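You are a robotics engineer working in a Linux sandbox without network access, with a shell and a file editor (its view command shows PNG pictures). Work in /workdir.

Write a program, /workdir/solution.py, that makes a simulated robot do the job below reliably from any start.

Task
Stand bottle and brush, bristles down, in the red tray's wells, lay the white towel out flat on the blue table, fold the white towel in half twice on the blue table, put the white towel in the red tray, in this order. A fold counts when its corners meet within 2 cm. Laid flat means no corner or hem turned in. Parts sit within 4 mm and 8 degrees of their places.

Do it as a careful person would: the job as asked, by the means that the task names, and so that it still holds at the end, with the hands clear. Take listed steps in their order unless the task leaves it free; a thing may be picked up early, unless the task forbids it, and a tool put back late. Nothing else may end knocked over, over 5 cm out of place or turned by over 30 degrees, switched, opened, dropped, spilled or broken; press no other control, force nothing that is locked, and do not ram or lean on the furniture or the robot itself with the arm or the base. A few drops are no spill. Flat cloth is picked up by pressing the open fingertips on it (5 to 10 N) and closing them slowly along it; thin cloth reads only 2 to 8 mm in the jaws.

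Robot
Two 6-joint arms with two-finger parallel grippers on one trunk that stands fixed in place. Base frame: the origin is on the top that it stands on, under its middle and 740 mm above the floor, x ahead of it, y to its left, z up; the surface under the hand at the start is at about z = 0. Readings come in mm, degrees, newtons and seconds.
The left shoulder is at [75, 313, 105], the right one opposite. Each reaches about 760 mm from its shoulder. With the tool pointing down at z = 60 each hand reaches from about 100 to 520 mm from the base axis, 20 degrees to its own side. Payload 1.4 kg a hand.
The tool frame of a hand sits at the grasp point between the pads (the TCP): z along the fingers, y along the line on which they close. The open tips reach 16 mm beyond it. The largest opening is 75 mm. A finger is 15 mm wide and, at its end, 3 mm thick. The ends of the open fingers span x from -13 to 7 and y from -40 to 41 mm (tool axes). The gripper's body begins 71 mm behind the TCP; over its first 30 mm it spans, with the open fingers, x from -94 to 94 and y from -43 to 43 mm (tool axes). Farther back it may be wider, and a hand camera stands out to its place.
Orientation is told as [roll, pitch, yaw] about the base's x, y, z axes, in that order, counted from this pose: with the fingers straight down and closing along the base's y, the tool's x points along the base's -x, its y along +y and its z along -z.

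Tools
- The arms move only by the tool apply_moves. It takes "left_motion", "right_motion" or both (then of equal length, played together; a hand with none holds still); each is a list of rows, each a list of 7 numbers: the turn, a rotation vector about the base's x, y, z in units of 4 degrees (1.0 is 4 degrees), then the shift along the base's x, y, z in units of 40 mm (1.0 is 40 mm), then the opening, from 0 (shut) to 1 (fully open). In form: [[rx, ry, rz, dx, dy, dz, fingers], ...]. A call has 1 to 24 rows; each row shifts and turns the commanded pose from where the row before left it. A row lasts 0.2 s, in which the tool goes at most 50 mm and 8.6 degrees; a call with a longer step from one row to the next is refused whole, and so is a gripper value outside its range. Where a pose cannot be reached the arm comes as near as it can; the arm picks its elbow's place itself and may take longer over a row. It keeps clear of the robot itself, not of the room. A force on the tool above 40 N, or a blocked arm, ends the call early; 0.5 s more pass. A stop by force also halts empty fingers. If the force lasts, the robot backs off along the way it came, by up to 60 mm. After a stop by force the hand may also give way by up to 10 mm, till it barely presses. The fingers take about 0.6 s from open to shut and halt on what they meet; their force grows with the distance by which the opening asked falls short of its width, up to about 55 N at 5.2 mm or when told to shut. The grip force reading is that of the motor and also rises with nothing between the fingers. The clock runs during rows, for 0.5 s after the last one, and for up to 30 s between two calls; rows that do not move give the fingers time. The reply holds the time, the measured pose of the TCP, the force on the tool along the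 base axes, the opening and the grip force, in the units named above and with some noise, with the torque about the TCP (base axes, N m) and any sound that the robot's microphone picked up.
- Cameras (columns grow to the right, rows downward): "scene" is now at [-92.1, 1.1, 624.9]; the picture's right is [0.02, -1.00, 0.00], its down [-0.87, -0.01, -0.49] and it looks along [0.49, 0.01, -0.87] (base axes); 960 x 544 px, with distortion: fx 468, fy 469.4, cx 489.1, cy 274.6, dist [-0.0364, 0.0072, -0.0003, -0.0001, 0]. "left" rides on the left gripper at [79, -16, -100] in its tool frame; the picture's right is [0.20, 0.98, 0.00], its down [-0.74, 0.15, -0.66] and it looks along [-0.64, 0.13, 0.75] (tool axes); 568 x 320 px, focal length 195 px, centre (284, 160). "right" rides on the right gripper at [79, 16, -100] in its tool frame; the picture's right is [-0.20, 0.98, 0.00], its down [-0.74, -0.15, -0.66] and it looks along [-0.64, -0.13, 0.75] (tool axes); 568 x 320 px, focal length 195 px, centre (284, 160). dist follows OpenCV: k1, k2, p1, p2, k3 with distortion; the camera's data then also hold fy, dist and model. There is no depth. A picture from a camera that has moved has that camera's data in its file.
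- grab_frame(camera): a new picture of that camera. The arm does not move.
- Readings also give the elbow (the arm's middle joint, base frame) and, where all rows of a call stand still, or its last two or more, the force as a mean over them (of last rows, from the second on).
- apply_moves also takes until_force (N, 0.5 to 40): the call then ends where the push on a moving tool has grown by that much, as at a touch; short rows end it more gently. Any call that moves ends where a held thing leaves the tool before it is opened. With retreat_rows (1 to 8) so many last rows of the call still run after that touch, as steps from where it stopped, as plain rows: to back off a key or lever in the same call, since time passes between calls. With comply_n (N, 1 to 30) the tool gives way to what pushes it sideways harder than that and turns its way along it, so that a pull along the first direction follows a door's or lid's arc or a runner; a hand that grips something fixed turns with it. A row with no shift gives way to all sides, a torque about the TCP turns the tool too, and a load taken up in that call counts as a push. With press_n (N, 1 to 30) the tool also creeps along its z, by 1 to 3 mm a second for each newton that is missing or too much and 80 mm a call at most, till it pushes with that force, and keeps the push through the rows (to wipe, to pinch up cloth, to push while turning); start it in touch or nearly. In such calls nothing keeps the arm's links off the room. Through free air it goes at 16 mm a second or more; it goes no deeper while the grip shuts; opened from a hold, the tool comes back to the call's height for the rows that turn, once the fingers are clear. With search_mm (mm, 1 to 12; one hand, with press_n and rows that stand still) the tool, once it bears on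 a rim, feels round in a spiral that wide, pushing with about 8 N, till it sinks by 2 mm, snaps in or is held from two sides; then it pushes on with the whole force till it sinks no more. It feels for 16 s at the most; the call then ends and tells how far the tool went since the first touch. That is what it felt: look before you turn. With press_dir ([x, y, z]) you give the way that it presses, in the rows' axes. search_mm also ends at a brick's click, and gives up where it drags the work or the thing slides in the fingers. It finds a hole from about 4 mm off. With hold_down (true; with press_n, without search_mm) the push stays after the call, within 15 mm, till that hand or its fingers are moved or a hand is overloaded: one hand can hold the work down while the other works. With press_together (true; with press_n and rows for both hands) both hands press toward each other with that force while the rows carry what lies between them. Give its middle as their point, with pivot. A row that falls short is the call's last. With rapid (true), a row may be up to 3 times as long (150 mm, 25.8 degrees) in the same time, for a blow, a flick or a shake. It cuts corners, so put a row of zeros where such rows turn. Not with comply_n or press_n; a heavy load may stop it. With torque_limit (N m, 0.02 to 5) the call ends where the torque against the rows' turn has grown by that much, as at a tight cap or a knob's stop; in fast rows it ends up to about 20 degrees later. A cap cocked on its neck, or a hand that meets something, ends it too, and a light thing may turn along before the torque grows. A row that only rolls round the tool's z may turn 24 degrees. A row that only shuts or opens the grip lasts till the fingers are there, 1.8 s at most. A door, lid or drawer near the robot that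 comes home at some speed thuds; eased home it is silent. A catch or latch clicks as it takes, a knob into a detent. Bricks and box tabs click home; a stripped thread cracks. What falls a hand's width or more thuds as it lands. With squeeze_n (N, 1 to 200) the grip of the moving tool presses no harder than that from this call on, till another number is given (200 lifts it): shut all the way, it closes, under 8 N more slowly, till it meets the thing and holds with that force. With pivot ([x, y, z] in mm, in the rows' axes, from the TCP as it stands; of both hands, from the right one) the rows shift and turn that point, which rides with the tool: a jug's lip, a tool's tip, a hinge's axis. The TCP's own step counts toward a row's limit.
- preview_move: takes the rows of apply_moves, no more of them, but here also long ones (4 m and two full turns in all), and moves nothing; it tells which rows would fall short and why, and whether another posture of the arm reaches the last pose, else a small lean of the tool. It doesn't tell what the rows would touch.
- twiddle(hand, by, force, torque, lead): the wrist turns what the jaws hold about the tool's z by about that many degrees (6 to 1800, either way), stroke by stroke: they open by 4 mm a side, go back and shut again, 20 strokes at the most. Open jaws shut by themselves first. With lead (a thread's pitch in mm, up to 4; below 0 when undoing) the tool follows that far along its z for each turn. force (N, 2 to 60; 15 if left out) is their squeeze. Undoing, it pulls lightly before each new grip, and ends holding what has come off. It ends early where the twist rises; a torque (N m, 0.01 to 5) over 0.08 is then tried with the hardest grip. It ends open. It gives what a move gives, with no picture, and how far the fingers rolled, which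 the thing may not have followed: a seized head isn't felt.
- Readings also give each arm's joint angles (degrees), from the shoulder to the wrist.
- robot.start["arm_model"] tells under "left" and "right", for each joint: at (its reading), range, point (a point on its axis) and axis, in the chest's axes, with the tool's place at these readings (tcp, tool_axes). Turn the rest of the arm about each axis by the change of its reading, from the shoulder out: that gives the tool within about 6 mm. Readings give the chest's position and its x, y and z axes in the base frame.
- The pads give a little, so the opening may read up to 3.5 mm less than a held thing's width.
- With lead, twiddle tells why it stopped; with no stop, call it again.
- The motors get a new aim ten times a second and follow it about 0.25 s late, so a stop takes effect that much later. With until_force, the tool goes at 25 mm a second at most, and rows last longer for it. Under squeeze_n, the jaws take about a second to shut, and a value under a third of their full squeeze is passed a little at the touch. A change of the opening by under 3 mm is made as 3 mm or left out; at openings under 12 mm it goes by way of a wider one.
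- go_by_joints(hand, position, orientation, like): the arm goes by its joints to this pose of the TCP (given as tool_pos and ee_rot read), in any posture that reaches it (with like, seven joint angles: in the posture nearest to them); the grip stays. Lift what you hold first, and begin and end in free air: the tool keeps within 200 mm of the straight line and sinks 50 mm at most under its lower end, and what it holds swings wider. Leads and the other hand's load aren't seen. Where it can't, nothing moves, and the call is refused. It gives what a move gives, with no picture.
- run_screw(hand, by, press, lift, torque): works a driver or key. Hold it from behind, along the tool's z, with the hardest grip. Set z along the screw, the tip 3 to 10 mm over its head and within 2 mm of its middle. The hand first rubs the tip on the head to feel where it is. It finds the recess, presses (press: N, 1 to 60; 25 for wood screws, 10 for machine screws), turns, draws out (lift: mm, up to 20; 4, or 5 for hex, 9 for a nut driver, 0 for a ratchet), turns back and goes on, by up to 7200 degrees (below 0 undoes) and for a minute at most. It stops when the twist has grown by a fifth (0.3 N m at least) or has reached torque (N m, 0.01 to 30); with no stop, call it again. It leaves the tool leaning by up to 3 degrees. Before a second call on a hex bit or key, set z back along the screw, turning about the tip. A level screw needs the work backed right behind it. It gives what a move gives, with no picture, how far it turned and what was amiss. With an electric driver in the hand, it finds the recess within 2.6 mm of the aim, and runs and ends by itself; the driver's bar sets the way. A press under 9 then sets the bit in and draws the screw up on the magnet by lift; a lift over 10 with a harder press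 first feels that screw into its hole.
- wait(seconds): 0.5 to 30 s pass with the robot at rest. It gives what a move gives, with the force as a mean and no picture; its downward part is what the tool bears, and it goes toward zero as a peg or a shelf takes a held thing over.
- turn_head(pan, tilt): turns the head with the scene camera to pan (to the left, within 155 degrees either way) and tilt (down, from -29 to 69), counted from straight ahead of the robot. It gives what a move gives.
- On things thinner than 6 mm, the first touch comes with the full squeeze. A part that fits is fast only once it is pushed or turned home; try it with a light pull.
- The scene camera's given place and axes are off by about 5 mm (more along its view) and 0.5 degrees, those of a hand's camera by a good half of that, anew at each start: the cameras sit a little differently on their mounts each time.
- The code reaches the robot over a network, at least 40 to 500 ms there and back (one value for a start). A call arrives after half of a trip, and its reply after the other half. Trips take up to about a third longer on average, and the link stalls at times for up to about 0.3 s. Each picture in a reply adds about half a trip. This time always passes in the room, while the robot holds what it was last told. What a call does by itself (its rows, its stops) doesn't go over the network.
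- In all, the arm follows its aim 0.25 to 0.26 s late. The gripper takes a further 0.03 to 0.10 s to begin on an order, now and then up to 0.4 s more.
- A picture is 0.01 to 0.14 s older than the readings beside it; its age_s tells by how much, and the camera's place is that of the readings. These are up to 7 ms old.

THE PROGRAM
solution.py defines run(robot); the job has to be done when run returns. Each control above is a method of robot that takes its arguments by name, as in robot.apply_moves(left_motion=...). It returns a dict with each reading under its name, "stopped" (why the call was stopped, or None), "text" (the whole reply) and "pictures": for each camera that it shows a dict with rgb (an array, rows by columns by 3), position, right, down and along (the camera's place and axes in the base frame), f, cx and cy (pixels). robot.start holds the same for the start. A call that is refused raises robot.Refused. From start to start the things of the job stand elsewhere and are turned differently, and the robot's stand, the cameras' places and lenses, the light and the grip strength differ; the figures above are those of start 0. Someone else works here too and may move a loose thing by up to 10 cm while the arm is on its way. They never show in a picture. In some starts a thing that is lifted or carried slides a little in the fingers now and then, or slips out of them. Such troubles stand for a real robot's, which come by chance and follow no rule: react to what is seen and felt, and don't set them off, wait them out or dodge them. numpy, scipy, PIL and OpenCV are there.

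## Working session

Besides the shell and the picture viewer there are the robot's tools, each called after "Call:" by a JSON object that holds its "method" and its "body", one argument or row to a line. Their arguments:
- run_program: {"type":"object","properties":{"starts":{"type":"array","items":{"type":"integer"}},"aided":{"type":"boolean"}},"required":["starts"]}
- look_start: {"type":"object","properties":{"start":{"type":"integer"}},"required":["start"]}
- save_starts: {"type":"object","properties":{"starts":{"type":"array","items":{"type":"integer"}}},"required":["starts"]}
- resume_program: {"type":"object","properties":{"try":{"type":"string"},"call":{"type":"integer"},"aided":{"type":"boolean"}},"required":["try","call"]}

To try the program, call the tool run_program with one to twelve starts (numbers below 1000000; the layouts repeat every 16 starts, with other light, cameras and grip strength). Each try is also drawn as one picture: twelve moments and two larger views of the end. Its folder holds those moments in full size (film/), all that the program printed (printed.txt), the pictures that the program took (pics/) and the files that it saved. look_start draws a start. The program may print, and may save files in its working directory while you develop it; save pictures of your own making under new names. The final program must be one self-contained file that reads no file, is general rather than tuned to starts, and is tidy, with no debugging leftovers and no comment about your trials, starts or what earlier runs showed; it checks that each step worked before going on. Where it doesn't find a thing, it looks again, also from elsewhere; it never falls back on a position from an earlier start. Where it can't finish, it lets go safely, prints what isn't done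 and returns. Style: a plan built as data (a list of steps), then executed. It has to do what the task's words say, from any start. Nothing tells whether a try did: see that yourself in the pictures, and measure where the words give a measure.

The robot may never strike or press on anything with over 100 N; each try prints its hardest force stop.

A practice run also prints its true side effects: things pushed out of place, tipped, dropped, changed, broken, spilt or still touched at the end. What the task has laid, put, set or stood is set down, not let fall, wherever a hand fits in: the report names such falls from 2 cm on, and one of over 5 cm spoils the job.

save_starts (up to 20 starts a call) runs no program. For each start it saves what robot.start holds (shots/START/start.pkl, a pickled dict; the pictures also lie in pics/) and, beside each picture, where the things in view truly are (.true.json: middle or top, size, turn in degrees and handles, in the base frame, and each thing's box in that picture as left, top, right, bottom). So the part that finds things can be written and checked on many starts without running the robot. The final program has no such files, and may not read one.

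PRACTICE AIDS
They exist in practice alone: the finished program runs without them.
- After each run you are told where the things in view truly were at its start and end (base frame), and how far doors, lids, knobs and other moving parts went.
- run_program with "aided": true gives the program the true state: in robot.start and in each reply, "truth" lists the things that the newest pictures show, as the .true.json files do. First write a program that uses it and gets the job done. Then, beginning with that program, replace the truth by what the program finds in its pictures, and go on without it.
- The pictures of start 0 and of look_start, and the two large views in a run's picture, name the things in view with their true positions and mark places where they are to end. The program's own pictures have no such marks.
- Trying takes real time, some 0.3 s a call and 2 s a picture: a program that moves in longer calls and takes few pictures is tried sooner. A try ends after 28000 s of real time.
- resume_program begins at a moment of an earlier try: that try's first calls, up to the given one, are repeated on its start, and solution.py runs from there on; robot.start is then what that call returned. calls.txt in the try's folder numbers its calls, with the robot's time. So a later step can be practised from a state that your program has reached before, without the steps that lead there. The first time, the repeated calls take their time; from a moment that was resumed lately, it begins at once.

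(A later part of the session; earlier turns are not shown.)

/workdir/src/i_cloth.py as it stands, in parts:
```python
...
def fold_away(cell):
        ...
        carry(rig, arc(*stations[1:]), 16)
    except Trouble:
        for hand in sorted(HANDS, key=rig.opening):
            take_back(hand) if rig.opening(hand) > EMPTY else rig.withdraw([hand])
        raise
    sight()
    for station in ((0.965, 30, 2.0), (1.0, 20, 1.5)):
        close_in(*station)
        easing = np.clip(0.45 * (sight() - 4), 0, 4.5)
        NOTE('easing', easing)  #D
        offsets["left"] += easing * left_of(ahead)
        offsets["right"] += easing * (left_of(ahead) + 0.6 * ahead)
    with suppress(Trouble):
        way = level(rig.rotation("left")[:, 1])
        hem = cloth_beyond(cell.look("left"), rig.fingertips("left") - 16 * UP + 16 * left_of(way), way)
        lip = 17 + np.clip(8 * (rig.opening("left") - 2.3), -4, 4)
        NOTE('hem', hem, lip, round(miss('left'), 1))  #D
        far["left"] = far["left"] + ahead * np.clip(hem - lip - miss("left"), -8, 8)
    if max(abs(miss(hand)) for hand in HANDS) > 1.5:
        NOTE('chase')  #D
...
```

```bash
cd /workdir; for s in 21 24; do sed -n '/STEP fold_away/,/CHECK fold the towel in half$/p' runs/088_start$s/notes.txt | cut -c1-200; done
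```

```text
 268.1 STEP fold_away
 268.1 look 028 scene  [[545, -486, 8], [255, -497, 4], [234, -78, 5], [530, -71, 9]] top 10.0 open 1.0
 279.1 look 029 scene  [[545, -486, 8], [255, -497, 4], [234, -78, 5], [530, -71, 9]] top 10.0 open 1.0
 279.1 still there 0.0
 279.1 look 030 left  [[545, -486, 8], [255, -497, 4], [234, -78, 5], [530, -71, 9]] top 10.0 open 1.0
 279.1 hand sees left [229.3 -73.9   0. ] [-2.1  1.9  0. ] 2 0.98
 284.7 pressed L [226.5, -87.6, 22.2] [17.2, -1.5, -86.7] F[-1.2, -3.6, 5.9] o31.5 g0.1 
 291.7 pinched L [241.1, -84.4, 30.6] [17.1, -1.1, -86.8] F[-1.1, 3.4, -0.9] o2.5 g59.8 
 296.2 look 031 right  [[545, -486, 8], [253, -493, 4], [249, -75, 15], [530, -71, 9]] top 22.0 open 1.0
 296.2 hand sees right [ 254.1 -488.     0. ] [ 2. -4.  0.] 0 0.86
 304.7 pressed R [253.1, -472.7, 21.6] [16.8, -0.2, -88.1] F[-1.5, -0.2, 8.0] o31.8 g0.1 
 310.7 pinched R [266.9, -467.3, 30.7] [17.2, 1.4, -88.5] F[-0.9, -1.1, -2.7] o2.5 g60.0 
 310.7 held left [ 18.8 -16.2  15.4]
 310.7 held right [15.6 22.2 15.3]
 313.7 pulled L [166.2, -96.1, 32.7] [0.9, -0.3, -85.8] F[-1.5, 5.8, 0.0] o2.2 g60.2 R [190.7, -482.1, 35.2] [1.1, 0.1, -87.5] F[1.5, 0.3, 0.0] o2.2 g59.7 
 318.8 look 032 left  [[473, -500, 8], [424, -492, 56], [395, -85, 48], [459, -80, 9]] top 62.0 open 0.57
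 318.8 corner left [455.5 -66.1   0. ] [-6. -4.  0.]
 318.8 look 033 right  [[473, -500, 8], [424, -492, 56], [395, -85, 48], [459, -80, 9]] top 62.0 open 0.57
 318.8 corner right [ 478.2 -482.7    0. ] [ -4.5 -16.5   0. ]
 324.4 look 034 left  [[486, -504, 8], [457, -506, 39], [430, -90, 35], [459, -85, 9]] top 50.0 open 0.53
 324.4 corner left [449.5 -70.1   0. ] [ 2. -3.  0.]
 324.4 look 035 right  [[486, -504, 8], [457, -505, 39], [430, -90, 35], [459, -85, 9]] top 50.0 open 0.53
 324.4 corner right [ 473.7 -499.2    0. ] [13.  -2.5  0. ]
 324.4 easing 4.008814306982757
 328.9 look 036 left  [[503, -501, 7], [481, -504, 28], [442, -89, 24], [458, -85, 9]] top 39.0 open 0.52
 328.9 corner left [451.5 -73.1   0. ] [-0.5  2.   0. ]
 328.9 look 037 right  [[503, -501, 7], [481, -504, 28], [442, -89, 24], [458, -85, 9]] top 39.0 open 0.52
 328.9 corner right [ 486.7 -501.7    0. ] [16.5  0.   0. ]
 328.9 easing 4.5
 328.9 look 038 left  [[503, -501, 7], [481, -504, 28], [442, -89, 24], [458, -85, 9]] top 39.0 open 0.52
 328.9 hem 15.5 16.200000000000003 -0.7
 328.9 chase
 335.4 over L [437.2, -86.7, 43.5] [15.4, -17.1, -88.4] F[4.1, -5.2, 1.1] o2.2 g59.6 R [498.1, -481.6, 34.8] [3.4, -1.1, -87.7] F[-0.8, 1.9, -0.4] o2.2 g59.6 
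 335.4 tips [441.7 -94.   29.6] [ 499.2 -484.9   18.9]
 339.5 CHECK fold the towel in half
 290.0 STEP fold_away
 290.0 look 030 scene  [[545, -536, 9], [250, -548, 5], [235, -126, 3], [531, -122, 12]] top 12.0 open 1.0
 300.8 look 031 scene  [[545, -536, 9], [250, -548, 5], [235, -126, 3], [531, -122, 12]] top 12.0 open 1.0
 300.8 still there 0.0
 300.8 look 032 left  [[545, -536, 9], [250, -548, 5], [235, -126, 3], [531, -122, 12]] top 12.0 open 1.0
 300.8 hand sees left [ 229.4 -133.6    0. ] [6.1 1.8 0. ] -2 0.99
 309.2 pressed L [231.3, -140.3, 27.9] [20.5, -8.0, -90.7] F[-0.4, -4.1, 4.3] o32.4 g0.0 
 315.0 pinched L [246.1, -139.4, 31.5] [20.4, -8.4, -91.1] F[-2.3, 5.0, -1.1] o0.0 g17.8 
 321.9 look 033 scene  [[545, -536, 9], [249, -547, 5], [227, -129, 5], [524, -117, 12]] top 12.0 open 1.0
 321.9 still there 0.001
 321.9 look 034 left  [[545, -536, 9], [249, -547, 5], [227, -129, 5], [524, -117, 12]] top 12.0 open 1.0
 321.9 hand sees left [ 229.4 -133.6    0. ] [-2.9 -2.1  0. ] 2 0.99
 327.8 pressed L [224.4, -146.1, 26.8] [14.9, -10.2, -87.0] F[1.0, -3.1, 6.8] o33.9 g0.1 
 334.6 pinched L [241.3, -145.7, 32.8] [15.3, -10.6, -86.8] F[-1.8, 4.0, 0.5] o2.3 g55.1 
 339.2 look 035 right  [[545, -536, 9], [249, -547, 5], [244, -129, 11], [524, -117, 12]] top 12.0 open 1.0
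 339.2 hand sees right [ 247.1 -553.     0. ] [ 4.8 -8.8  0. ] -8 0.84
 345.0 pressed R [253.6, -544.3, 27.0] [16.7, 2.4, -95.8] F[-0.1, -0.4, 5.8] o31.6 g0.0 
 352.1 pinched R [267.4, -541.1, 39.7] [16.5, 4.2, -96.5] F[-0.9, -0.2, -1.8] o2.3 g55.5 
 352.1 held left [ 20.  -15.9  17.9]
 352.1 held right [15.8 16.8 24.2]
 354.9 pulled L [163.8, -155.5, 33.8] [2.3, -6.9, -87.0] F[0.7, 0.4, 0.7] o2.3 g54.4 R [193.3, -553.1, 34.5] [1.5, -0.5, -96.1] F[0.4, -1.2, -0.9] o2.3 g55.7 
 359.9 look 036 left  [[477, -548, 9], [424, -546, 53], [388, -146, 41], [457, -127, 12]] top 53.0 open 0.59
 359.9 corner left [ 454.8 -133.     0. ] [2.  2.5 0. ]
 359.9 look 037 right  [[477, -548, 9], [424, -546, 53], [388, -146, 41], [457, -127, 12]] top 53.0 open 0.59
 359.9 corner right [ 482.1 -551.1    0. ] [ -1.5 -14.5   0. ]
 365.5 look 038 left  [[494, -549, 9], [459, -559, 31], [433, -144, 33], [457, -130, 12]] top 36.0 open 0.54
 365.5 corner left [ 456.8 -130.5    0. ] [-0.5  2.   0. ]
 365.5 look 039 right  [[494, -549, 9], [459, -559, 31], [433, -144, 33], [457, -130, 12]] top 36.0 open 0.54
 365.5 corner right [ 480.6 -565.6    0. ] [16.5 -1.5  0. ]
 365.5 easing 4.5
 370.9 look 040 left  [[507, -548, 9], [487, -558, 27], [443, -137, 22], [457, -129, 11]] top 27.0 open 0.53
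 370.9 corner left [ 456.3 -128.5    0. ] [-1.   1.5  0. ]
 370.9 look 041 right  [[507, -547, 9], [487, -558, 27], [443, -137, 22], [457, -129, 11]] top 27.0 open 0.53
 370.9 corner right [ 497.1 -567.1    0. ] [14.   5.5  0. ]
 370.9 easing 4.5
 370.9 look 042 left  [[507, -547, 9], [487, -558, 27], [443, -137, 22], [457, -129, 11]] top 27.0 open 0.53
 370.9 hem 15.5 14.600000000000001 -0.9
 370.9 chase
 375.2 over L [440.7, -142.5, 45.7] [21.4, -25.0, -91.3] F[1.7, -3.7, 0.8] o2.0 g55.0 R [505.3, -542.2, 40.6] [10.1, -3.9, -96.9] F[0.2, -0.7, -1.3] o2.3 g55.1 
 375.2 tips [ 446.3 -151.6   33.5] [ 507.6 -546.6   25.1]
 378.4 CHECK fold the towel in half
```

```bash
cd /workdir; sed -i 's/easing = np.clip(0.45 \* (sight() - 4), 0, 4.5)/easing = np.clip(0.35 * (sight() - 4), 0, 3)/; s/(left_of(ahead) + 0.6 \* ahead)/(left_of(ahead) + 0.8 * ahead)/' src/i_cloth.py; grep -n easing src/i_cloth.py; bash dev/final.sh 2>/dev/null; awk 'length>120' solution.py; cp solution.py final_089.py; cp -r src src_089
```

```text
312:        easing = np.clip(0.35 * (sight() - 4), 0, 3)
313:        NOTE('easing', easing)  #D
314:        offsets["left"] += easing * left_of(ahead)
315:        offsets["right"] += easing * (left_of(ahead) + 0.8 * ahead)
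 1629  9973 80613 solution.py
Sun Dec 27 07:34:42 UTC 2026
```

Call:
{"method": "run_program", "body": {
  "starts": [252,253,254,255,256,257,258,259,260,261,262,263]
}}

```text
start 252: the program ran to its end; ended at 440 s after 268 calls; force stops 0; side effects: none; picture: runs/089_start252/film.png
truly, at the start (base frame, mm): green spotter bottle middle [416.0, 241.0, 62.0], turned -156.0 degrees; tamping brush middle [432.0, 111.0, 53.0], turned -105.0 degrees; white towel middle [322.0, -236.0, 9.0], its own corners [[321.0, -329.0, 9.0], [544.0, -138.0, 18.0], [227.0, -83.0, 3.0], [146.0, -362.0, 3.0]], 67% lying open; blue table top [265.0, 10.0, 0.0], turned -90.0 degrees; red tray top [265.0, 168.0, 4.0], turned 90.0 degrees; red tray middle [265.0, 200.0, 18.0], turned 90.0 degrees; red carpet disc middle [291.0, -570.0, 24.0], turned 90.0 degrees; blue carpet disc middle [237.0, -570.0, 24.0], turned 90.0 degrees; disc stand middle [210.0, -570.0, 9.0], turned 90.0 degrees; green carpet disc middle [183.0, -570.0, 24.0], turned 90.0 degrees; collecting vial middle [300.0, -665.0, 28.0], turned 90.0 degrees; yellow carpet disc middle [129.0, -570.0, 24.0], turned 90.0 degrees; collecting vial middle [248.0, -665.0, 28.0], turned 90.0 degrees; collecting vial middle [196.0, -665.0, 28.0], turned 90.0 degrees
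truly, at the end (base frame, mm): green spotter bottle middle [220.0, 330.0, 66.0], turned 169.0 degrees; tamping brush middle [311.0, 331.0, 57.0], turned -89.0 degrees; white towel middle [273.0, 187.0, 17.0], its own corners [[359.0, 102.0, 8.0], [359.0, 116.0, 7.0], [355.0, 99.0, 25.0], [359.0, 99.0, 13.0]], 26% lying open; blue table top [265.0, 10.0, 0.0], turned -90.0 degrees; red tray top [265.0, 168.0, 4.0], turned 90.0 degrees; white extractor lid middle [65.0, -745.0, 21.0], turned 90.0 degrees; leaflet middle [-109.0, -870.0, 133.0], turned 90.0 degrees; collecting vial middle [144.0, -665.0, 28.0], turned 90.0 degrees; clear press plate middle [75.0, 830.0, 20.0], turned 90.0 degrees; collecting vial middle [196.0, -665.0, 28.0], turned 90.0 degrees; residue extractor middle [222.0, -860.0, 46.0], turned 90.0 degrees; yellow carpet disc middle [129.0, -570.0, 24.0], turned 90.0 degrees; plate board middle [165.0, 830.0, 9.0], turned 90.0 degrees; collecting vial middle [248.0, -665.0, 28.0], turned 90.0 degrees; green carpet disc middle [183.0, -570.0, 24.0], turned 90.0 degrees; disc stand middle [210.0, -570.0, 9.0], turned 90.0 degrees

start 253: the program ran to its end; ended at 384 s after 260 calls; force stops 0; side effects: none; picture: runs/089_start253/film.png
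truly, at the start (base frame, mm): green spotter bottle middle [494.0, 352.0, 62.0], turned -1.0 degrees; tamping brush middle [427.0, 180.0, 53.0], turned 75.0 degrees; white towel middle [329.0, -194.0, 9.0], its own corners [[340.0, -286.0, 9.0], [536.0, -66.0, 18.0], [214.0, -54.0, 3.0], [171.0, -341.0, 3.0]], 67% lying open; blue table top [265.0, 10.0, 0.0], turned -90.0 degrees; red tray top [265.0, 168.0, 4.0], turned 90.0 degrees; red tray middle [265.0, 200.0, 18.0], turned 90.0 degrees; red carpet disc middle [291.0, -570.0, 24.0], turned 90.0 degrees; blue carpet disc middle [237.0, -570.0, 24.0], turned 90.0 degrees; disc stand middle [210.0, -570.0, 9.0], turned 90.0 degrees; clear press plate middle [255.0, 830.0, 20.0], turned 90.0 degrees; green carpet disc middle [183.0, -570.0, 24.0], turned 90.0 degrees; clear press plate middle [165.0, 830.0, 20.0], turned 90.0 degrees; plate board middle [165.0, 830.0, 9.0], turned 90.0 degrees; collecting vial middle [300.0, -665.0, 28.0], turned 90.0 degrees; yellow carpet disc middle [129.0, -570.0, 24.0], turned 90.0 degrees; clear press plate middle [75.0, 830.0, 20.0], turned 90.0 degrees
truly, at the end (base frame, mm): green spotter bottle middle [220.0, 331.0, 66.0], turned 36.0 degrees; tamping brush middle [310.0, 331.0, 57.0], turned 90.0 degrees; white towel middle [273.0, 171.0, 16.0], its own corners [[359.0, 80.0, 11.0], [360.0, 91.0, 7.0], [355.0, 88.0, 27.0], [360.0, 85.0, 17.0]], 27% lying open; blue table top [265.0, 10.0, 0.0], turned -90.0 degrees; red tray top [265.0, 168.0, 4.0], turned 90.0 degrees; white extractor lid middle [65.0, -745.0, 21.0], turned 90.0 degrees; leaflet middle [-109.0, -870.0, 133.0], turned 90.0 degrees; collecting vial middle [144.0, -665.0, 28.0], turned 90.0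 degrees; collecting vial middle [196.0, -665.0, 28.0], turned 90.0 degrees; residue extractor middle [222.0, -860.0, 46.0], turned 90.0 degrees; yellow carpet disc middle [129.0, -570.0, 24.0], turned 90.0 degrees; plate board middle [165.0, 830.0, 9.0], turned 90.0 degrees; collecting vial middle [248.0, -665.0, 28.0], turned 90.0 degrees; green carpet disc middle [183.0, -570.0, 24.0], turned 90.0 degrees; clear press plate middle [255.0, 830.0, 20.0], turned 90.0 degrees; disc stand middle [210.0, -570.0, 9.0], turned 90.0 degrees

start 254: the program ran to its end; ended at 548 s after 312 calls; force stops 0; side effects: none; picture: runs/089_start254/film.png
truly, at the start (base frame, mm): green spotter bottle middle [414.0, 442.0, 62.0], turned -119.0 degrees; tamping brush middle [508.0, 315.0, 53.0], turned 20.0 degrees; white towel middle [238.0, -129.0, 9.0], its own corners [[279.0, -212.0, 9.0], [391.0, 60.0, 18.0], [83.0, -36.0, 3.0], [138.0, -321.0, 3.0]], 67% lying open; blue table top [265.0, 60.0, 0.0], turned -90.0 degrees; red tray top [265.0, 218.0, 4.0], turned 90.0 degrees; red carpet disc middle [291.0, -520.0, 24.0], turned 90.0 degrees; red tray middle [265.0, 250.0, 18.0], turned 90.0 degrees; blue carpet disc middle [237.0, -520.0, 24.0], turned 90.0 degrees; disc stand middle [210.0, -520.0, 9.0], turned 90.0 degrees; green carpet disc middle [183.0, -520.0, 24.0], turned 90.0 degrees; collecting vial middle [300.0, -615.0, 28.0], turned 90.0 degrees; yellow carpet disc middle [129.0, -520.0, 24.0], turned 90.0 degrees; collecting vial middle [248.0, -615.0, 28.0], turned 90.0 degrees; clear press plate middle [165.0, 880.0, 20.0], turned 90.0 degrees; clear press plate middle [255.0, 880.0, 20.0], turned 90.0 degrees; plate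 board middle [165.0, 880.0, 9.0], turned 90.0 degrees
truly, at the end (base frame, mm): green spotter bottle middle [219.0, 381.0, 66.0], turned -148.0 degrees; tamping brush middle [311.0, 381.0, 57.0], turned 90.0 degrees; white towel middle [264.0, 240.0, 17.0], its own corners [[349.0, 161.0, 12.0], [347.0, 165.0, 7.0], [359.0, 167.0, 30.0], [355.0, 148.0, 14.0]], 27% lying open; blue table top [265.0, 60.0, 0.0], turned -90.0 degrees; red tray top [265.0, 218.0, 4.0], turned 90.0 degrees; leaflet middle [-109.0, -820.0, 133.0], turned 90.0 degrees; white extractor lid middle [65.0, -695.0, 21.0], turned 90.0 degrees; residue extractor middle [222.0, -810.0, 46.0], turned 90.0 degrees; collecting vial middle [196.0, -615.0, 28.0], turned 90.0 degrees; collecting vial middle [248.0, -615.0, 28.0], turned 90.0 degrees; green carpet disc middle [183.0, -520.0, 24.0], turned 90.0 degrees; collecting vial middle [300.0, -615.0, 28.0], turned 90.0 degrees; disc stand middle [210.0, -520.0, 9.0], turned 90.0 degrees; blue carpet disc middle [237.0, -520.0, 24.0], turned 90.0 degrees; red carpet disc middle [291.0, -520.0, 24.0], turned 90.0 degrees

start 255: the program ran to its end; ended at 591 s after 333 calls; force stops 0; side effects: none; picture: runs/089_start255/film.png
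truly, at the start (base frame, mm): green spotter bottle middle [537.0, 229.0, 62.0], turned -44.0 degrees; tamping brush middle [499.0, 307.0, 53.0], turned 177.0 degrees; white towel middle [246.0, -147.0, 9.0], its own corners [[295.0, -226.0, 9.0], [380.0, 56.0, 18.0], [83.0, -69.0, 3.0], [165.0, -348.0, 3.0]], 67% lying open; blue table top [265.0, 110.0, 0.0], turned -90.0 degrees; red tray top [265.0, 268.0, 4.0], turned 90.0 degrees; red tray middle [265.0, 300.0, 18.0], turned 90.0 degrees; red carpet disc middle [291.0, -470.0, 24.0], turned 90.0 degrees; disc stand middle [210.0, -470.0, 9.0], turned 90.0 degrees; green carpet disc middle [183.0, -470.0, 24.0], turned 90.0 degrees; collecting vial middle [300.0, -565.0, 28.0], turned 90.0 degrees; collecting vial middle [248.0, -565.0, 28.0], turned 90.0 degrees; yellow carpet disc middle [129.0, -470.0, 24.0], turned 90.0 degrees; collecting vial middle [196.0, -565.0, 28.0], turned 90.0 degrees; collecting vial middle [144.0, -565.0, 28.0], turned 90.0 degrees
truly, at the end (base frame, mm): green spotter bottle middle [221.0, 432.0, 66.0], turned -53.0 degrees; tamping brush middle [311.0, 431.0, 57.0], turned 90.0 degrees; white towel middle [265.0, 281.0, 17.0], its own corners [[355.0, 194.0, 7.0], [347.0, 192.0, 13.0], [346.0, 187.0, 18.0], [351.0, 202.0, 26.0]], 26% lying open; blue table top [265.0, 110.0, 0.0], turned -90.0 degrees; red tray top [265.0, 268.0, 4.0], turned 90.0 degrees; leaflet middle [-109.0, -770.0, 133.0], turned 90.0 degrees; white extractor lid middle [65.0, -645.0, 21.0], turned 90.0 degrees; residue extractor middle [222.0, -760.0, 46.0], turned 90.0 degrees; collecting vial middle [144.0, -565.0, 28.0], turned 90.0 degrees; collecting vial middle [196.0, -565.0, 28.0],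 turned 90.0 degrees; collecting vial middle [248.0, -565.0, 28.0], turned 90.0 degrees; yellow carpet disc middle [129.0, -470.0, 24.0], turned 90.0 degrees; clear press plate middle [75.0, 930.0, 20.0], turned 90.0 degrees; green carpet disc middle [183.0, -470.0, 24.0], turned 90.0 degrees; collecting vial middle [300.0, -565.0, 28.0], turned 90.0 degrees; plate board middle [165.0, 930.0, 9.0], turned 90.0 degrees

start 256: the program ran to its end; ended at 504 s after 264 calls; force stops 0; side effects: none; picture: runs/089_start256/film.png
truly, at the start (base frame, mm): green spotter bottle middle [471.0, 396.0, 62.0], turned 180.0 degrees; tamping brush middle [511.0, 201.0, 53.0], turned -144.0 degrees; white towel middle [343.0, -215.0, 9.0], its own corners [[350.0, -307.0, 9.0], [555.0, -96.0, 18.0], [234.0, -71.0, 3.0], [179.0, -355.0, 3.0]], 67% lying open; blue table top [265.0, 10.0, 0.0], turned -90.0 degrees; red tray top [265.0, 168.0, 4.0], turned 90.0 degrees; red tray middle [265.0, 200.0, 18.0], turned 90.0 degrees; red carpet disc middle [291.0, -570.0, 24.0], turned 90.0 degrees; blue carpet disc middle [237.0, -570.0, 24.0], turned 90.0 degrees; clear press plate middle [255.0, 830.0, 20.0], turned 90.0 degrees; disc stand middle [210.0, -570.0, 9.0], turned 90.0 degrees; clear press plate middle [165.0, 830.0, 20.0], turned 90.0 degrees; green carpet disc middle [183.0, -570.0, 24.0], turned 90.0 degrees; plate board middle [165.0, 830.0, 9.0], turned 90.0 degrees; collecting vial middle [300.0, -665.0, 28.0], turned 90.0 degrees; yellow carpet disc middle [129.0, -570.0, 24.0], turned 90.0 degrees; collecting vial middle [248.0, -665.0, 28.0], turned 90.0 degrees
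truly, at the end (base frame, mm): green spotter bottle middle [221.0, 331.0, 66.0], turned -149.0 degrees; tamping brush middle [311.0, 331.0, 57.0], turned -89.0 degrees; white towel middle [262.0, 175.0, 17.0], its own corners [[333.0, 73.0, 13.0], [332.0, 82.0, 7.0], [340.0, 84.0, 25.0], [342.0, 77.0, 15.0]], 28% lying open; blue table top [265.0, 10.0, 0.0], turned -90.0 degrees; red tray top [265.0, 168.0, 4.0], turned 90.0 degrees; white extractor lid middle [65.0, -745.0, 21.0], turned 90.0 degrees; leaflet middle [-109.0, -870.0, 133.0], turned 90.0 degrees; collecting vial middle [144.0, -665.0, 28.0], turned 90.0 degrees; collecting vial middle [196.0, -665.0, 28.0], turned 90.0 degrees; residue extractor middle [222.0, -860.0, 46.0], turned 90.0 degrees; yellow carpet disc middle [129.0, -570.0, 24.0], turned 90.0 degrees; collecting vial middle [248.0, -665.0, 28.0], turned 90.0 degrees; green carpet disc middle [183.0, -570.0, 24.0], turned 90.0 degrees; disc stand middle [210.0, -570.0, 9.0], turned 90.0 degrees; blue carpet disc middle [237.0, -570.0, 24.0], turned 90.0 degrees; collecting vial middle [300.0, -665.0, 28.0], turned 90.0 degrees

start 257: the program ran to its end; ended at 490 s after 322 calls; force stops 0; side effects: none; picture: runs/089_start257/film.png
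truly, at the start (base frame, mm): green spotter bottle middle [452.0, 267.0, 62.0], turned 42.0 degrees; tamping brush middle [479.0, 104.0, 53.0], turned 165.0 degrees; white towel middle [327.0, -183.0, 9.0], its own corners [[318.0, -276.0, 9.0], [557.0, -104.0, 18.0], [245.0, -23.0, 3.0], [141.0, -293.0, 3.0]], 67% lying open; blue table top [265.0, 10.0, 0.0], turned -90.0 degrees; red tray top [265.0, 168.0, 4.0], turned 90.0 degrees; red tray middle [265.0, 200.0, 18.0], turned 90.0 degrees; red carpet disc middle [291.0, -570.0, 24.0], turned 90.0 degrees; blue carpet disc middle [237.0, -570.0, 24.0], turned 90.0 degrees; disc stand middle [210.0, -570.0, 9.0], turned 90.0 degrees; green carpet disc middle [183.0, -570.0, 24.0], turned 90.0 degrees; clear press plate middle [255.0, 830.0, 20.0], turned 90.0 degrees; clear press plate middle [165.0, 830.0, 20.0], turned 90.0 degrees; plate board middle [165.0, 830.0, 9.0], turned 90.0 degrees; collecting vial middle [300.0, -665.0, 28.0], turned 90.0 degrees; yellow carpet disc middle [129.0, -570.0, 24.0], turned 90.0 degrees; collecting vial middle [248.0, -665.0, 28.0], turned 90.0 degrees
truly, at the end (base frame, mm): green spotter bottle middle [220.0, 332.0, 66.0], turned 0.0 degrees; tamping brush middle [311.0, 331.0, 57.0], turned -90.0 degrees; white towel middle [254.0, 176.0, 17.0], its own corners [[329.0, 77.0, 13.0], [333.0, 87.0, 7.0], [334.0, 86.0, 28.0], [333.0, 81.0, 17.0]], 27% lying open; blue table top [265.0, 10.0, 0.0], turned -90.0 degrees; red tray top [265.0, 168.0, 4.0], turned 90.0 degrees; white extractor lid middle [65.0, -745.0, 21.0], turned 90.0 degrees; leaflet middle [-109.0, -870.0, 133.0], turned 90.0 degrees; collecting vial middle [144.0, -665.0, 28.0], turned 90.0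 degrees; collecting vial middle [196.0, -665.0, 28.0], turned 90.0 degrees; residue extractor middle [222.0, -860.0, 46.0], turned 90.0 degrees; yellow carpet disc middle [129.0, -570.0, 24.0], turned 90.0 degrees; collecting vial middle [248.0, -665.0, 28.0], turned 90.0 degrees; green carpet disc middle [183.0, -570.0, 24.0], turned 90.0 degrees; plate board middle [165.0, 830.0, 9.0], turned 90.0 degrees; disc stand middle [210.0, -570.0, 9.0], turned 90.0 degrees; blue carpet disc middle [237.0, -570.0, 24.0], turned 90.0 degrees

start 258: the program ran to its end; ended at 596 s after 331 calls; force stops 0; side effects: none; picture: runs/089_start258/film.png
truly, at the start (base frame, mm): green spotter bottle middle [456.0, 115.0, 62.0], turned 118.0 degrees; tamping brush middle [476.0, 297.0, 53.0], turned 25.0 degrees; white towel middle [354.0, -200.0, 9.0], its own corners [[397.0, -282.0, 9.0], [503.0, -8.0, 18.0], [198.0, -110.0, 3.0], [258.0, -394.0, 3.0]], 67% lying open; blue table top [265.0, 10.0, 0.0], turned -90.0 degrees; red tray top [265.0, 168.0, 4.0], turned 90.0 degrees; red tray middle [265.0, 200.0, 18.0], turned 90.0 degrees; red carpet disc middle [291.0, -570.0, 24.0], turned 90.0 degrees; blue carpet disc middle [237.0, -570.0, 24.0], turned 90.0 degrees; disc stand middle [210.0, -570.0, 9.0], turned 90.0 degrees; green carpet disc middle [183.0, -570.0, 24.0], turned 90.0 degrees; collecting vial middle [300.0, -665.0, 28.0], turned 90.0 degrees; yellow carpet disc middle [129.0, -570.0, 24.0], turned 90.0 degrees; collecting vial middle [248.0, -665.0, 28.0], turned 90.0 degrees; collecting vial middle [196.0, -665.0, 28.0], turned 90.0 degrees
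truly, at the end (base frame, mm): green spotter bottle middle [221.0, 332.0, 66.0], turned 100.0 degrees; tamping brush middle [311.0, 331.0, 57.0], turned 90.0 degrees; white towel middle [277.0, 174.0, 17.0], its own corners [[348.0, 69.0, 13.0], [345.0, 76.0, 7.0], [350.0, 81.0, 24.0], [351.0, 72.0, 18.0]], 26% lying open; blue table top [265.0, 10.0, 0.0], turned -90.0 degrees; red tray top [265.0, 168.0, 4.0], turned 90.0 degrees; white extractor lid middle [65.0, -745.0, 21.0], turned 90.0 degrees; collecting vial middle [144.0, -665.0, 28.0], turned 90.0 degrees; leaflet middle [-109.0, -870.0, 133.0], turned 90.0 degrees; collecting vial middle [196.0, -665.0, 28.0], turned 90.0 degrees; yellow carpet disc middle [129.0, -570.0, 24.0], turned 90.0 degrees; residue extractor middle [222.0, -860.0, 46.0], turned 90.0 degrees; collecting vial middle [248.0, -665.0, 28.0], turned 90.0 degrees; green carpet disc middle [183.0, -570.0, 24.0], turned 90.0 degrees; plate board middle [165.0, 830.0, 9.0], turned 90.0 degrees; disc stand middle [210.0, -570.0, 9.0], turned 90.0 degrees; blue carpet disc middle [237.0, -570.0, 24.0], turned 90.0 degrees

start 259: the program ran to its end; ended at 410 s after 251 calls; force stops 0; side effects: none; picture: runs/089_start259/film.png
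truly, at the start (base frame, mm): green spotter bottle middle [426.0, 75.0, 62.0], turned -162.0 degrees; tamping brush middle [414.0, 279.0, 53.0], turned -138.0 degrees; white towel middle [285.0, -236.0, 9.0], its own corners [[341.0, -310.0, 9.0], [401.0, -22.0, 18.0], [116.0, -173.0, 3.0], [222.0, -443.0, 3.0]], 67% lying open; blue table top [265.0, 10.0, 0.0], turned -90.0 degrees; red tray top [265.0, 168.0, 4.0], turned 90.0 degrees; red tray middle [265.0, 200.0, 18.0], turned 90.0 degrees; red carpet disc middle [291.0, -570.0, 24.0], turned 90.0 degrees; blue carpet disc middle [237.0, -570.0, 24.0], turned 90.0 degrees; disc stand middle [210.0, -570.0, 9.0], turned 90.0 degrees; green carpet disc middle [183.0, -570.0, 24.0], turned 90.0 degrees; collecting vial middle [300.0, -665.0, 28.0], turned 90.0 degrees; yellow carpet disc middle [129.0, -570.0, 24.0], turned 90.0 degrees; collecting vial middle [248.0, -665.0, 28.0], turned 90.0 degrees; collecting vial middle [196.0, -665.0, 28.0], turned 90.0 degrees
truly, at the end (base frame, mm): green spotter bottle middle [219.0, 330.0, 66.0], turned -175.0 degrees; tamping brush middle [311.0, 331.0, 57.0], turned -90.0 degrees; white towel middle [251.0, 173.0, 17.0], its own corners [[326.0, 74.0, 11.0], [325.0, 85.0, 7.0], [325.0, 78.0, 26.0], [325.0, 75.0, 17.0]], 27% lying open; blue table top [265.0, 10.0, 0.0], turned -90.0 degrees; red tray top [265.0, 168.0, 4.0], turned 90.0 degrees; white extractor lid middle [65.0, -745.0, 21.0], turned 90.0 degrees; collecting vial middle [144.0, -665.0, 28.0], turned 90.0 degrees; leaflet middle [-109.0, -870.0, 133.0], turned 90.0 degrees; collecting vial middle [196.0, -665.0, 28.0], turned 90.0 degrees; yellow carpet disc middle [129.0, -570.0, 24.0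], turned 90.0 degrees; residue extractor middle [222.0, -860.0, 46.0], turned 90.0 degrees; collecting vial middle [248.0, -665.0, 28.0], turned 90.0 degrees; green carpet disc middle [183.0, -570.0, 24.0], turned 90.0 degrees; disc stand middle [210.0, -570.0, 9.0], turned 90.0 degrees; blue carpet disc middle [237.0, -570.0, 24.0], turned 90.0 degrees; collecting vial middle [300.0, -665.0, 28.0], turned 90.0 degrees

start 260: the program ran to its end; ended at 215 s after 187 calls; force stops 0; side effects: none; picture: runs/089_start260/film.png
truly, at the start (base frame, mm): green spotter bottle middle [413.0, 335.0, 62.0], turned -110.0 degrees; tamping brush middle [459.0, 2.0, 53.0], turned 8.0 degrees; white towel middle [270.0, -149.0, 9.0], its own corners [[302.0, -236.0, 9.0], [442.0, 22.0, 19.0], [127.0, -39.0, 3.0], [149.0, -328.0, 3.0]], 67% lying open; blue table top [265.0, 10.0, 0.0], turned -90.0 degrees; red tray top [265.0, 168.0, 4.0], turned 90.0 degrees; red tray middle [265.0, 200.0, 18.0], turned 90.0 degrees; red carpet disc middle [291.0, -570.0, 24.0], turned 90.0 degrees; blue carpet disc middle [237.0, -570.0, 24.0], turned 90.0 degrees; disc stand middle [210.0, -570.0, 9.0], turned 90.0 degrees; green carpet disc middle [183.0, -570.0, 24.0], turned 90.0 degrees; clear press plate middle [255.0, 830.0, 20.0], turned 90.0 degrees; clear press plate middle [165.0, 830.0, 20.0], turned 90.0 degrees; plate board middle [165.0, 830.0, 9.0], turned 90.0 degrees; collecting vial middle [300.0, -665.0, 28.0], turned 90.0 degrees; yellow carpet disc middle [129.0, -570.0, 24.0], turned 90.0 degrees; collecting vial middle [248.0, -665.0, 28.0], turned 90.0 degrees
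truly, at the end (base frame, mm): green spotter bottle middle [232.0, 330.0, 52.0], turned -93.0 degrees; tamping brush middle [459.0, 2.0, 53.0], turned 8.0 degrees; white towel middle [270.0, -149.0, 9.0], its own corners [[302.0, -236.0, 9.0], [442.0, 22.0, 19.0], [127.0, -39.0, 3.0], [149.0, -328.0, 3.0]], 67% lying open; blue table top [265.0, 10.0, 0.0], turned -90.0 degrees; red tray top [265.0, 168.0, 4.0], turned 90.0 degrees; white extractor lid middle [65.0, -745.0, 21.0], turned 90.0 degrees; leaflet middle [-109.0, -870.0, 133.0], turned 90.0 degrees; collecting vial middle [196.0, -665.0, 28.0], turned 90.0 degrees; residue extractor middle [222.0, -860.0, 46.0], turned 90.0 degrees; collecting vial middle [248.0, -665.0, 28.0], turned 90.0 degrees; green carpet disc middle [183.0, -570.0, 24.0], turned 90.0 degrees; plate board middle [165.0, 830.0, 9.0], turned 90.0 degrees; disc stand middle [210.0, -570.0, 9.0], turned 90.0 degrees; blue carpet disc middle [237.0, -570.0, 24.0], turned 90.0 degrees; collecting vial middle [300.0, -665.0, 28.0], turned 90.0 degrees; clear press plate middle [255.0, 830.0, 20.0], turned 90.0 degrees
stand the bottle in its well: the bottle is not in the fingers
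stand the bottle in its well: the left hand cannot reach [133. 312. 185.]
stand the bottle in its well: the left hand cannot reach [133. 312. 185.]
stand the bottle in its well: the bottle is not in the fingers
stand the bottle in its well: the bottle is not in the fingers
stand the bottle in its well: the left hand cannot reach [133. 312. 185.]
stand the bottle in its well: the left hand cannot reach [133. 312. 185.]
stand the bottle in its well: the left hand cannot reach [133. 312. 185.]
Not done: stand the bottle in its well; stand the brush in its well; lay the towel out flat; fold the towel in half; draw the folded towel in line with the tray; fold the towel in half again; put the towel in the tray

start 261: the program ran to its end; ended at 270 s after 164 calls; force stops 0; side effects: kit bottle on the floor; kit brush on the floor; picture: runs/089_start261/film.png
truly, at the start (base frame, mm): green spotter bottle middle [493.0, -15.0, 62.0], turned -85.0 degrees; tamping brush middle [527.0, 221.0, 53.0], turned -32.0 degrees; white towel middle [319.0, -284.0, 9.0], its own corners [[321.0, -377.0, 9.0], [538.0, -178.0, 18.0], [219.0, -135.0, 3.0], [147.0, -416.0, 3.0]], 67% lying open; blue table top [265.0, -40.0, 0.0], turned -90.0 degrees; red tray top [265.0, 118.0, 4.0], turned 90.0 degrees; red tray middle [265.0, 150.0, 18.0], turned 90.0 degrees; red carpet disc middle [291.0, -620.0, 24.0], turned 90.0 degrees; blue carpet disc middle [237.0, -620.0, 24.0], turned 90.0 degrees; disc stand middle [210.0, -620.0, 9.0], turned 90.0 degrees; green carpet disc middle [183.0, -620.0, 24.0], turned 90.0 degrees; yellow carpet disc middle [129.0, -620.0, 24.0], turned 90.0 degrees; collecting vial middle [300.0, -715.0, 28.0], turned 90.0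 degrees
truly, at the end (base frame, mm): green spotter bottle middle [677.0, 199.0, -721.0], turned 73.0 degrees; white towel middle [319.0, -284.0, 9.0], its own corners [[321.0, -377.0, 9.0], [538.0, -178.0, 18.0], [219.0, -135.0, 3.0], [147.0, -416.0, 3.0]], 67% lying open; blue table top [265.0, -40.0, 0.0], turned -90.0 degrees; red tray top [265.0, 117.0, 4.0], turned 90.0 degrees; white extractor lid middle [65.0, -795.0, 21.0], turned 90.0 degrees; clear press plate middle [75.0, 780.0, 20.0], turned 90.0 degrees; leaflet middle [-109.0, -920.0, 133.0], turned 90.0 degrees; collecting vial middle [196.0, -715.0, 28.0], turned 90.0 degrees; plate board middle [165.0, 780.0, 9.0], turned 90.0 degrees; green carpet disc middle [183.0, -620.0, 24.0], turned 90.0 degrees; collecting vial middle [248.0, -715.0, 28.0], turned 90.0 degrees; residue extractor middle [222.0, -910.0, 46.0], turned 90.0 degrees; disc stand middle [210.0, -620.0, 9.0], turned 90.0 degrees; clear press plate middle [255.0, 780.0, 20.0], turned 90.0 degrees; blue carpet disc middle [237.0, -620.0, 24.0], turned 90.0 degrees; collecting vial middle [300.0, -715.0, 28.0], turned 90.0 degrees
stand the bottle in its well: the bottle is not in the fingers
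stand the bottle in its well: the bottle is not to be seen
stand the bottle in its well: the bottle is not to be seen
stand the bottle in its well: the bottle is not to be seen
stand the bottle in its well: the bottle is not to be seen
stand the bottle in its well: the bottle is not to be seen
stand the bottle in its well: the bottle is not to be seen
stand the bottle in its well: the bottle is not to be seen
Not done: stand the bottle in its well; stand the brush in its well; lay the towel out flat; fold the towel in half; draw the folded towel in line with the tray; fold the towel in half again; put the towel in the tray

start 262: the program ran to its end; ended at 394 s after 260 calls; force stops 0; side effects: none; picture: runs/089_start262/film.png
truly, at the start (base frame, mm): green spotter bottle middle [431.0, 157.0, 62.0], turned 112.0 degrees; tamping brush middle [498.0, 232.0, 53.0], turned -131.0 degrees; white towel middle [336.0, -199.0, 9.0], its own corners [[324.0, -291.0, 9.0], [569.0, -129.0, 18.0], [260.0, -36.0, 3.0], [146.0, -302.0, 3.0]], 67% lying open; blue table top [265.0, 10.0, 0.0], turned -90.0 degrees; red tray top [265.0, 168.0, 4.0], turned 90.0 degrees; red tray middle [265.0, 200.0, 18.0], turned 90.0 degrees; red carpet disc middle [291.0, -570.0, 24.0], turned 90.0 degrees; blue carpet disc middle [237.0, -570.0, 24.0], turned 90.0 degrees; disc stand middle [210.0, -570.0, 9.0], turned 90.0 degrees; green carpet disc middle [183.0, -570.0, 24.0], turned 90.0 degrees; collecting vial middle [300.0, -665.0, 28.0], turned 90.0 degrees; yellow carpet disc middle [129.0, -570.0, 24.0], turned 90.0 degrees; collecting vial middle [248.0, -665.0, 28.0], turned 90.0 degrees; collecting vial middle [196.0, -665.0, 28.0], turned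 90.0 degrees
truly, at the end (base frame, mm): green spotter bottle middle [221.0, 332.0, 66.0], turned 89.0 degrees; tamping brush middle [311.0, 331.0, 57.0], turned -90.0 degrees; white towel middle [267.0, 184.0, 17.0], its own corners [[352.0, 93.0, 10.0], [350.0, 105.0, 7.0], [349.0, 94.0, 23.0], [353.0, 93.0, 16.0]], 26% lying open; blue table top [265.0, 10.0, 0.0], turned -90.0 degrees; red tray top [265.0, 168.0, 4.0], turned 90.0 degrees; white extractor lid middle [65.0, -745.0, 21.0], turned 90.0 degrees; leaflet middle [-109.0, -870.0, 133.0], turned 90.0 degrees; collecting vial middle [144.0, -665.0, 28.0], turned 90.0 degrees; clear press plate middle [75.0, 830.0, 20.0], turned 90.0 degrees; collecting vial middle [196.0, -665.0, 28.0], turned 90.0 degrees; residue extractor middle [222.0, -860.0, 46.0], turned 90.0 degrees; yellow carpet disc middle [129.0, -570.0, 24.0], turned 90.0 degrees; plate board middle [165.0, 830.0, 9.0], turned 90.0 degrees; collecting vial middle [248.0, -665.0, 28.0], turned 90.0 degrees; green carpet disc middle [183.0, -570.0, 24.0], turned 90.0 degrees; disc stand middle [210.0, -570.0, 9.0], turned 90.0 degrees

start 263: the program ran to its end; ended at 217 s after 122 calls; force stops 0; side effects: none; picture: runs/089_start263/film.png
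truly, at the start (base frame, mm): green spotter bottle middle [450.0, 3.0, 62.0], turned 151.0 degrees; tamping brush middle [516.0, 230.0, 53.0], turned -33.0 degrees; white towel middle [265.0, -324.0, 9.0], its own corners [[280.0, -415.0, 9.0], [468.0, -189.0, 18.0], [146.0, -188.0, 3.0], [112.0, -476.0, 3.0]], 67% lying open; blue table top [265.0, -90.0, 0.0], turned -90.0 degrees; red tray top [265.0, 68.0, 4.0], turned 90.0 degrees; red tray middle [265.0, 100.0, 18.0], turned 90.0 degrees; red carpet disc middle [291.0, -670.0, 24.0], turned 90.0 degrees; blue carpet disc middle [237.0, -670.0, 24.0], turned 90.0 degrees; disc stand middle [210.0, -670.0, 9.0], turned 90.0 degrees; green carpet disc middle [183.0, -670.0, 24.0], turned 90.0 degrees
truly, at the end (base frame, mm): green spotter bottle middle [545.0, -23.0, 19.0], turned -89.0 degrees; tamping brush middle [516.0, 230.0, 53.0], turned -33.0 degrees; white towel middle [265.0, -324.0, 9.0], its own corners [[280.0, -415.0, 9.0], [468.0, -189.0, 18.0], [146.0, -188.0, 3.0], [112.0, -476.0, 3.0]], 67% lying open; blue table top [265.0, -90.0, 0.0], turned -90.0 degrees; red tray top [265.0, 68.0, 4.0], turned 90.0 degrees; clear press plate middle [75.0, 730.0, 20.0], turned 90.0 degrees; white extractor lid middle [65.0, -845.0, 21.0], turned 90.0 degrees; plate board middle [165.0, 730.0, 9.0], turned 90.0 degrees; leaflet middle [-109.0, -970.0, 133.0], turned 90.0 degrees; green carpet disc middle [183.0, -670.0, 24.0], turned 90.0 degrees; clear press plate middle [255.0, 730.0, 20.0], turned 90.0 degrees; collecting vial middle [248.0, -765.0, 28.0], turned 90.0 degrees; disc stand middle [210.0, -670.0, 9.0], turned 90.0 degrees; blue carpet disc middle [237.0, -670.0, 24.0], turned 90.0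 degrees; residue extractor middle [222.0, -960.0, 46.0], turned 90.0 degrees; collecting vial middle [300.0, -765.0, 28.0], turned 90.0 degrees
stand the bottle in its well: the bottle is not in the fingers
stand the bottle in its well: an arm was stopped on its way
stand the bottle in its well: the bottle is no longer there
stand the bottle in its well: the bottle is no longer there
stand the bottle in its well: the bottle is no longer there
stand the bottle in its well: the bottle is no longer there
stand the bottle in its well: the bottle is no longer there
stand the bottle in its well: the bottle is no longer there
Not done: stand the bottle in its well; stand the brush in its well; lay the towel out flat; fold the towel in half; draw the folded towel in line with the tray; fold the towel in half again; put the towel in the tray
```

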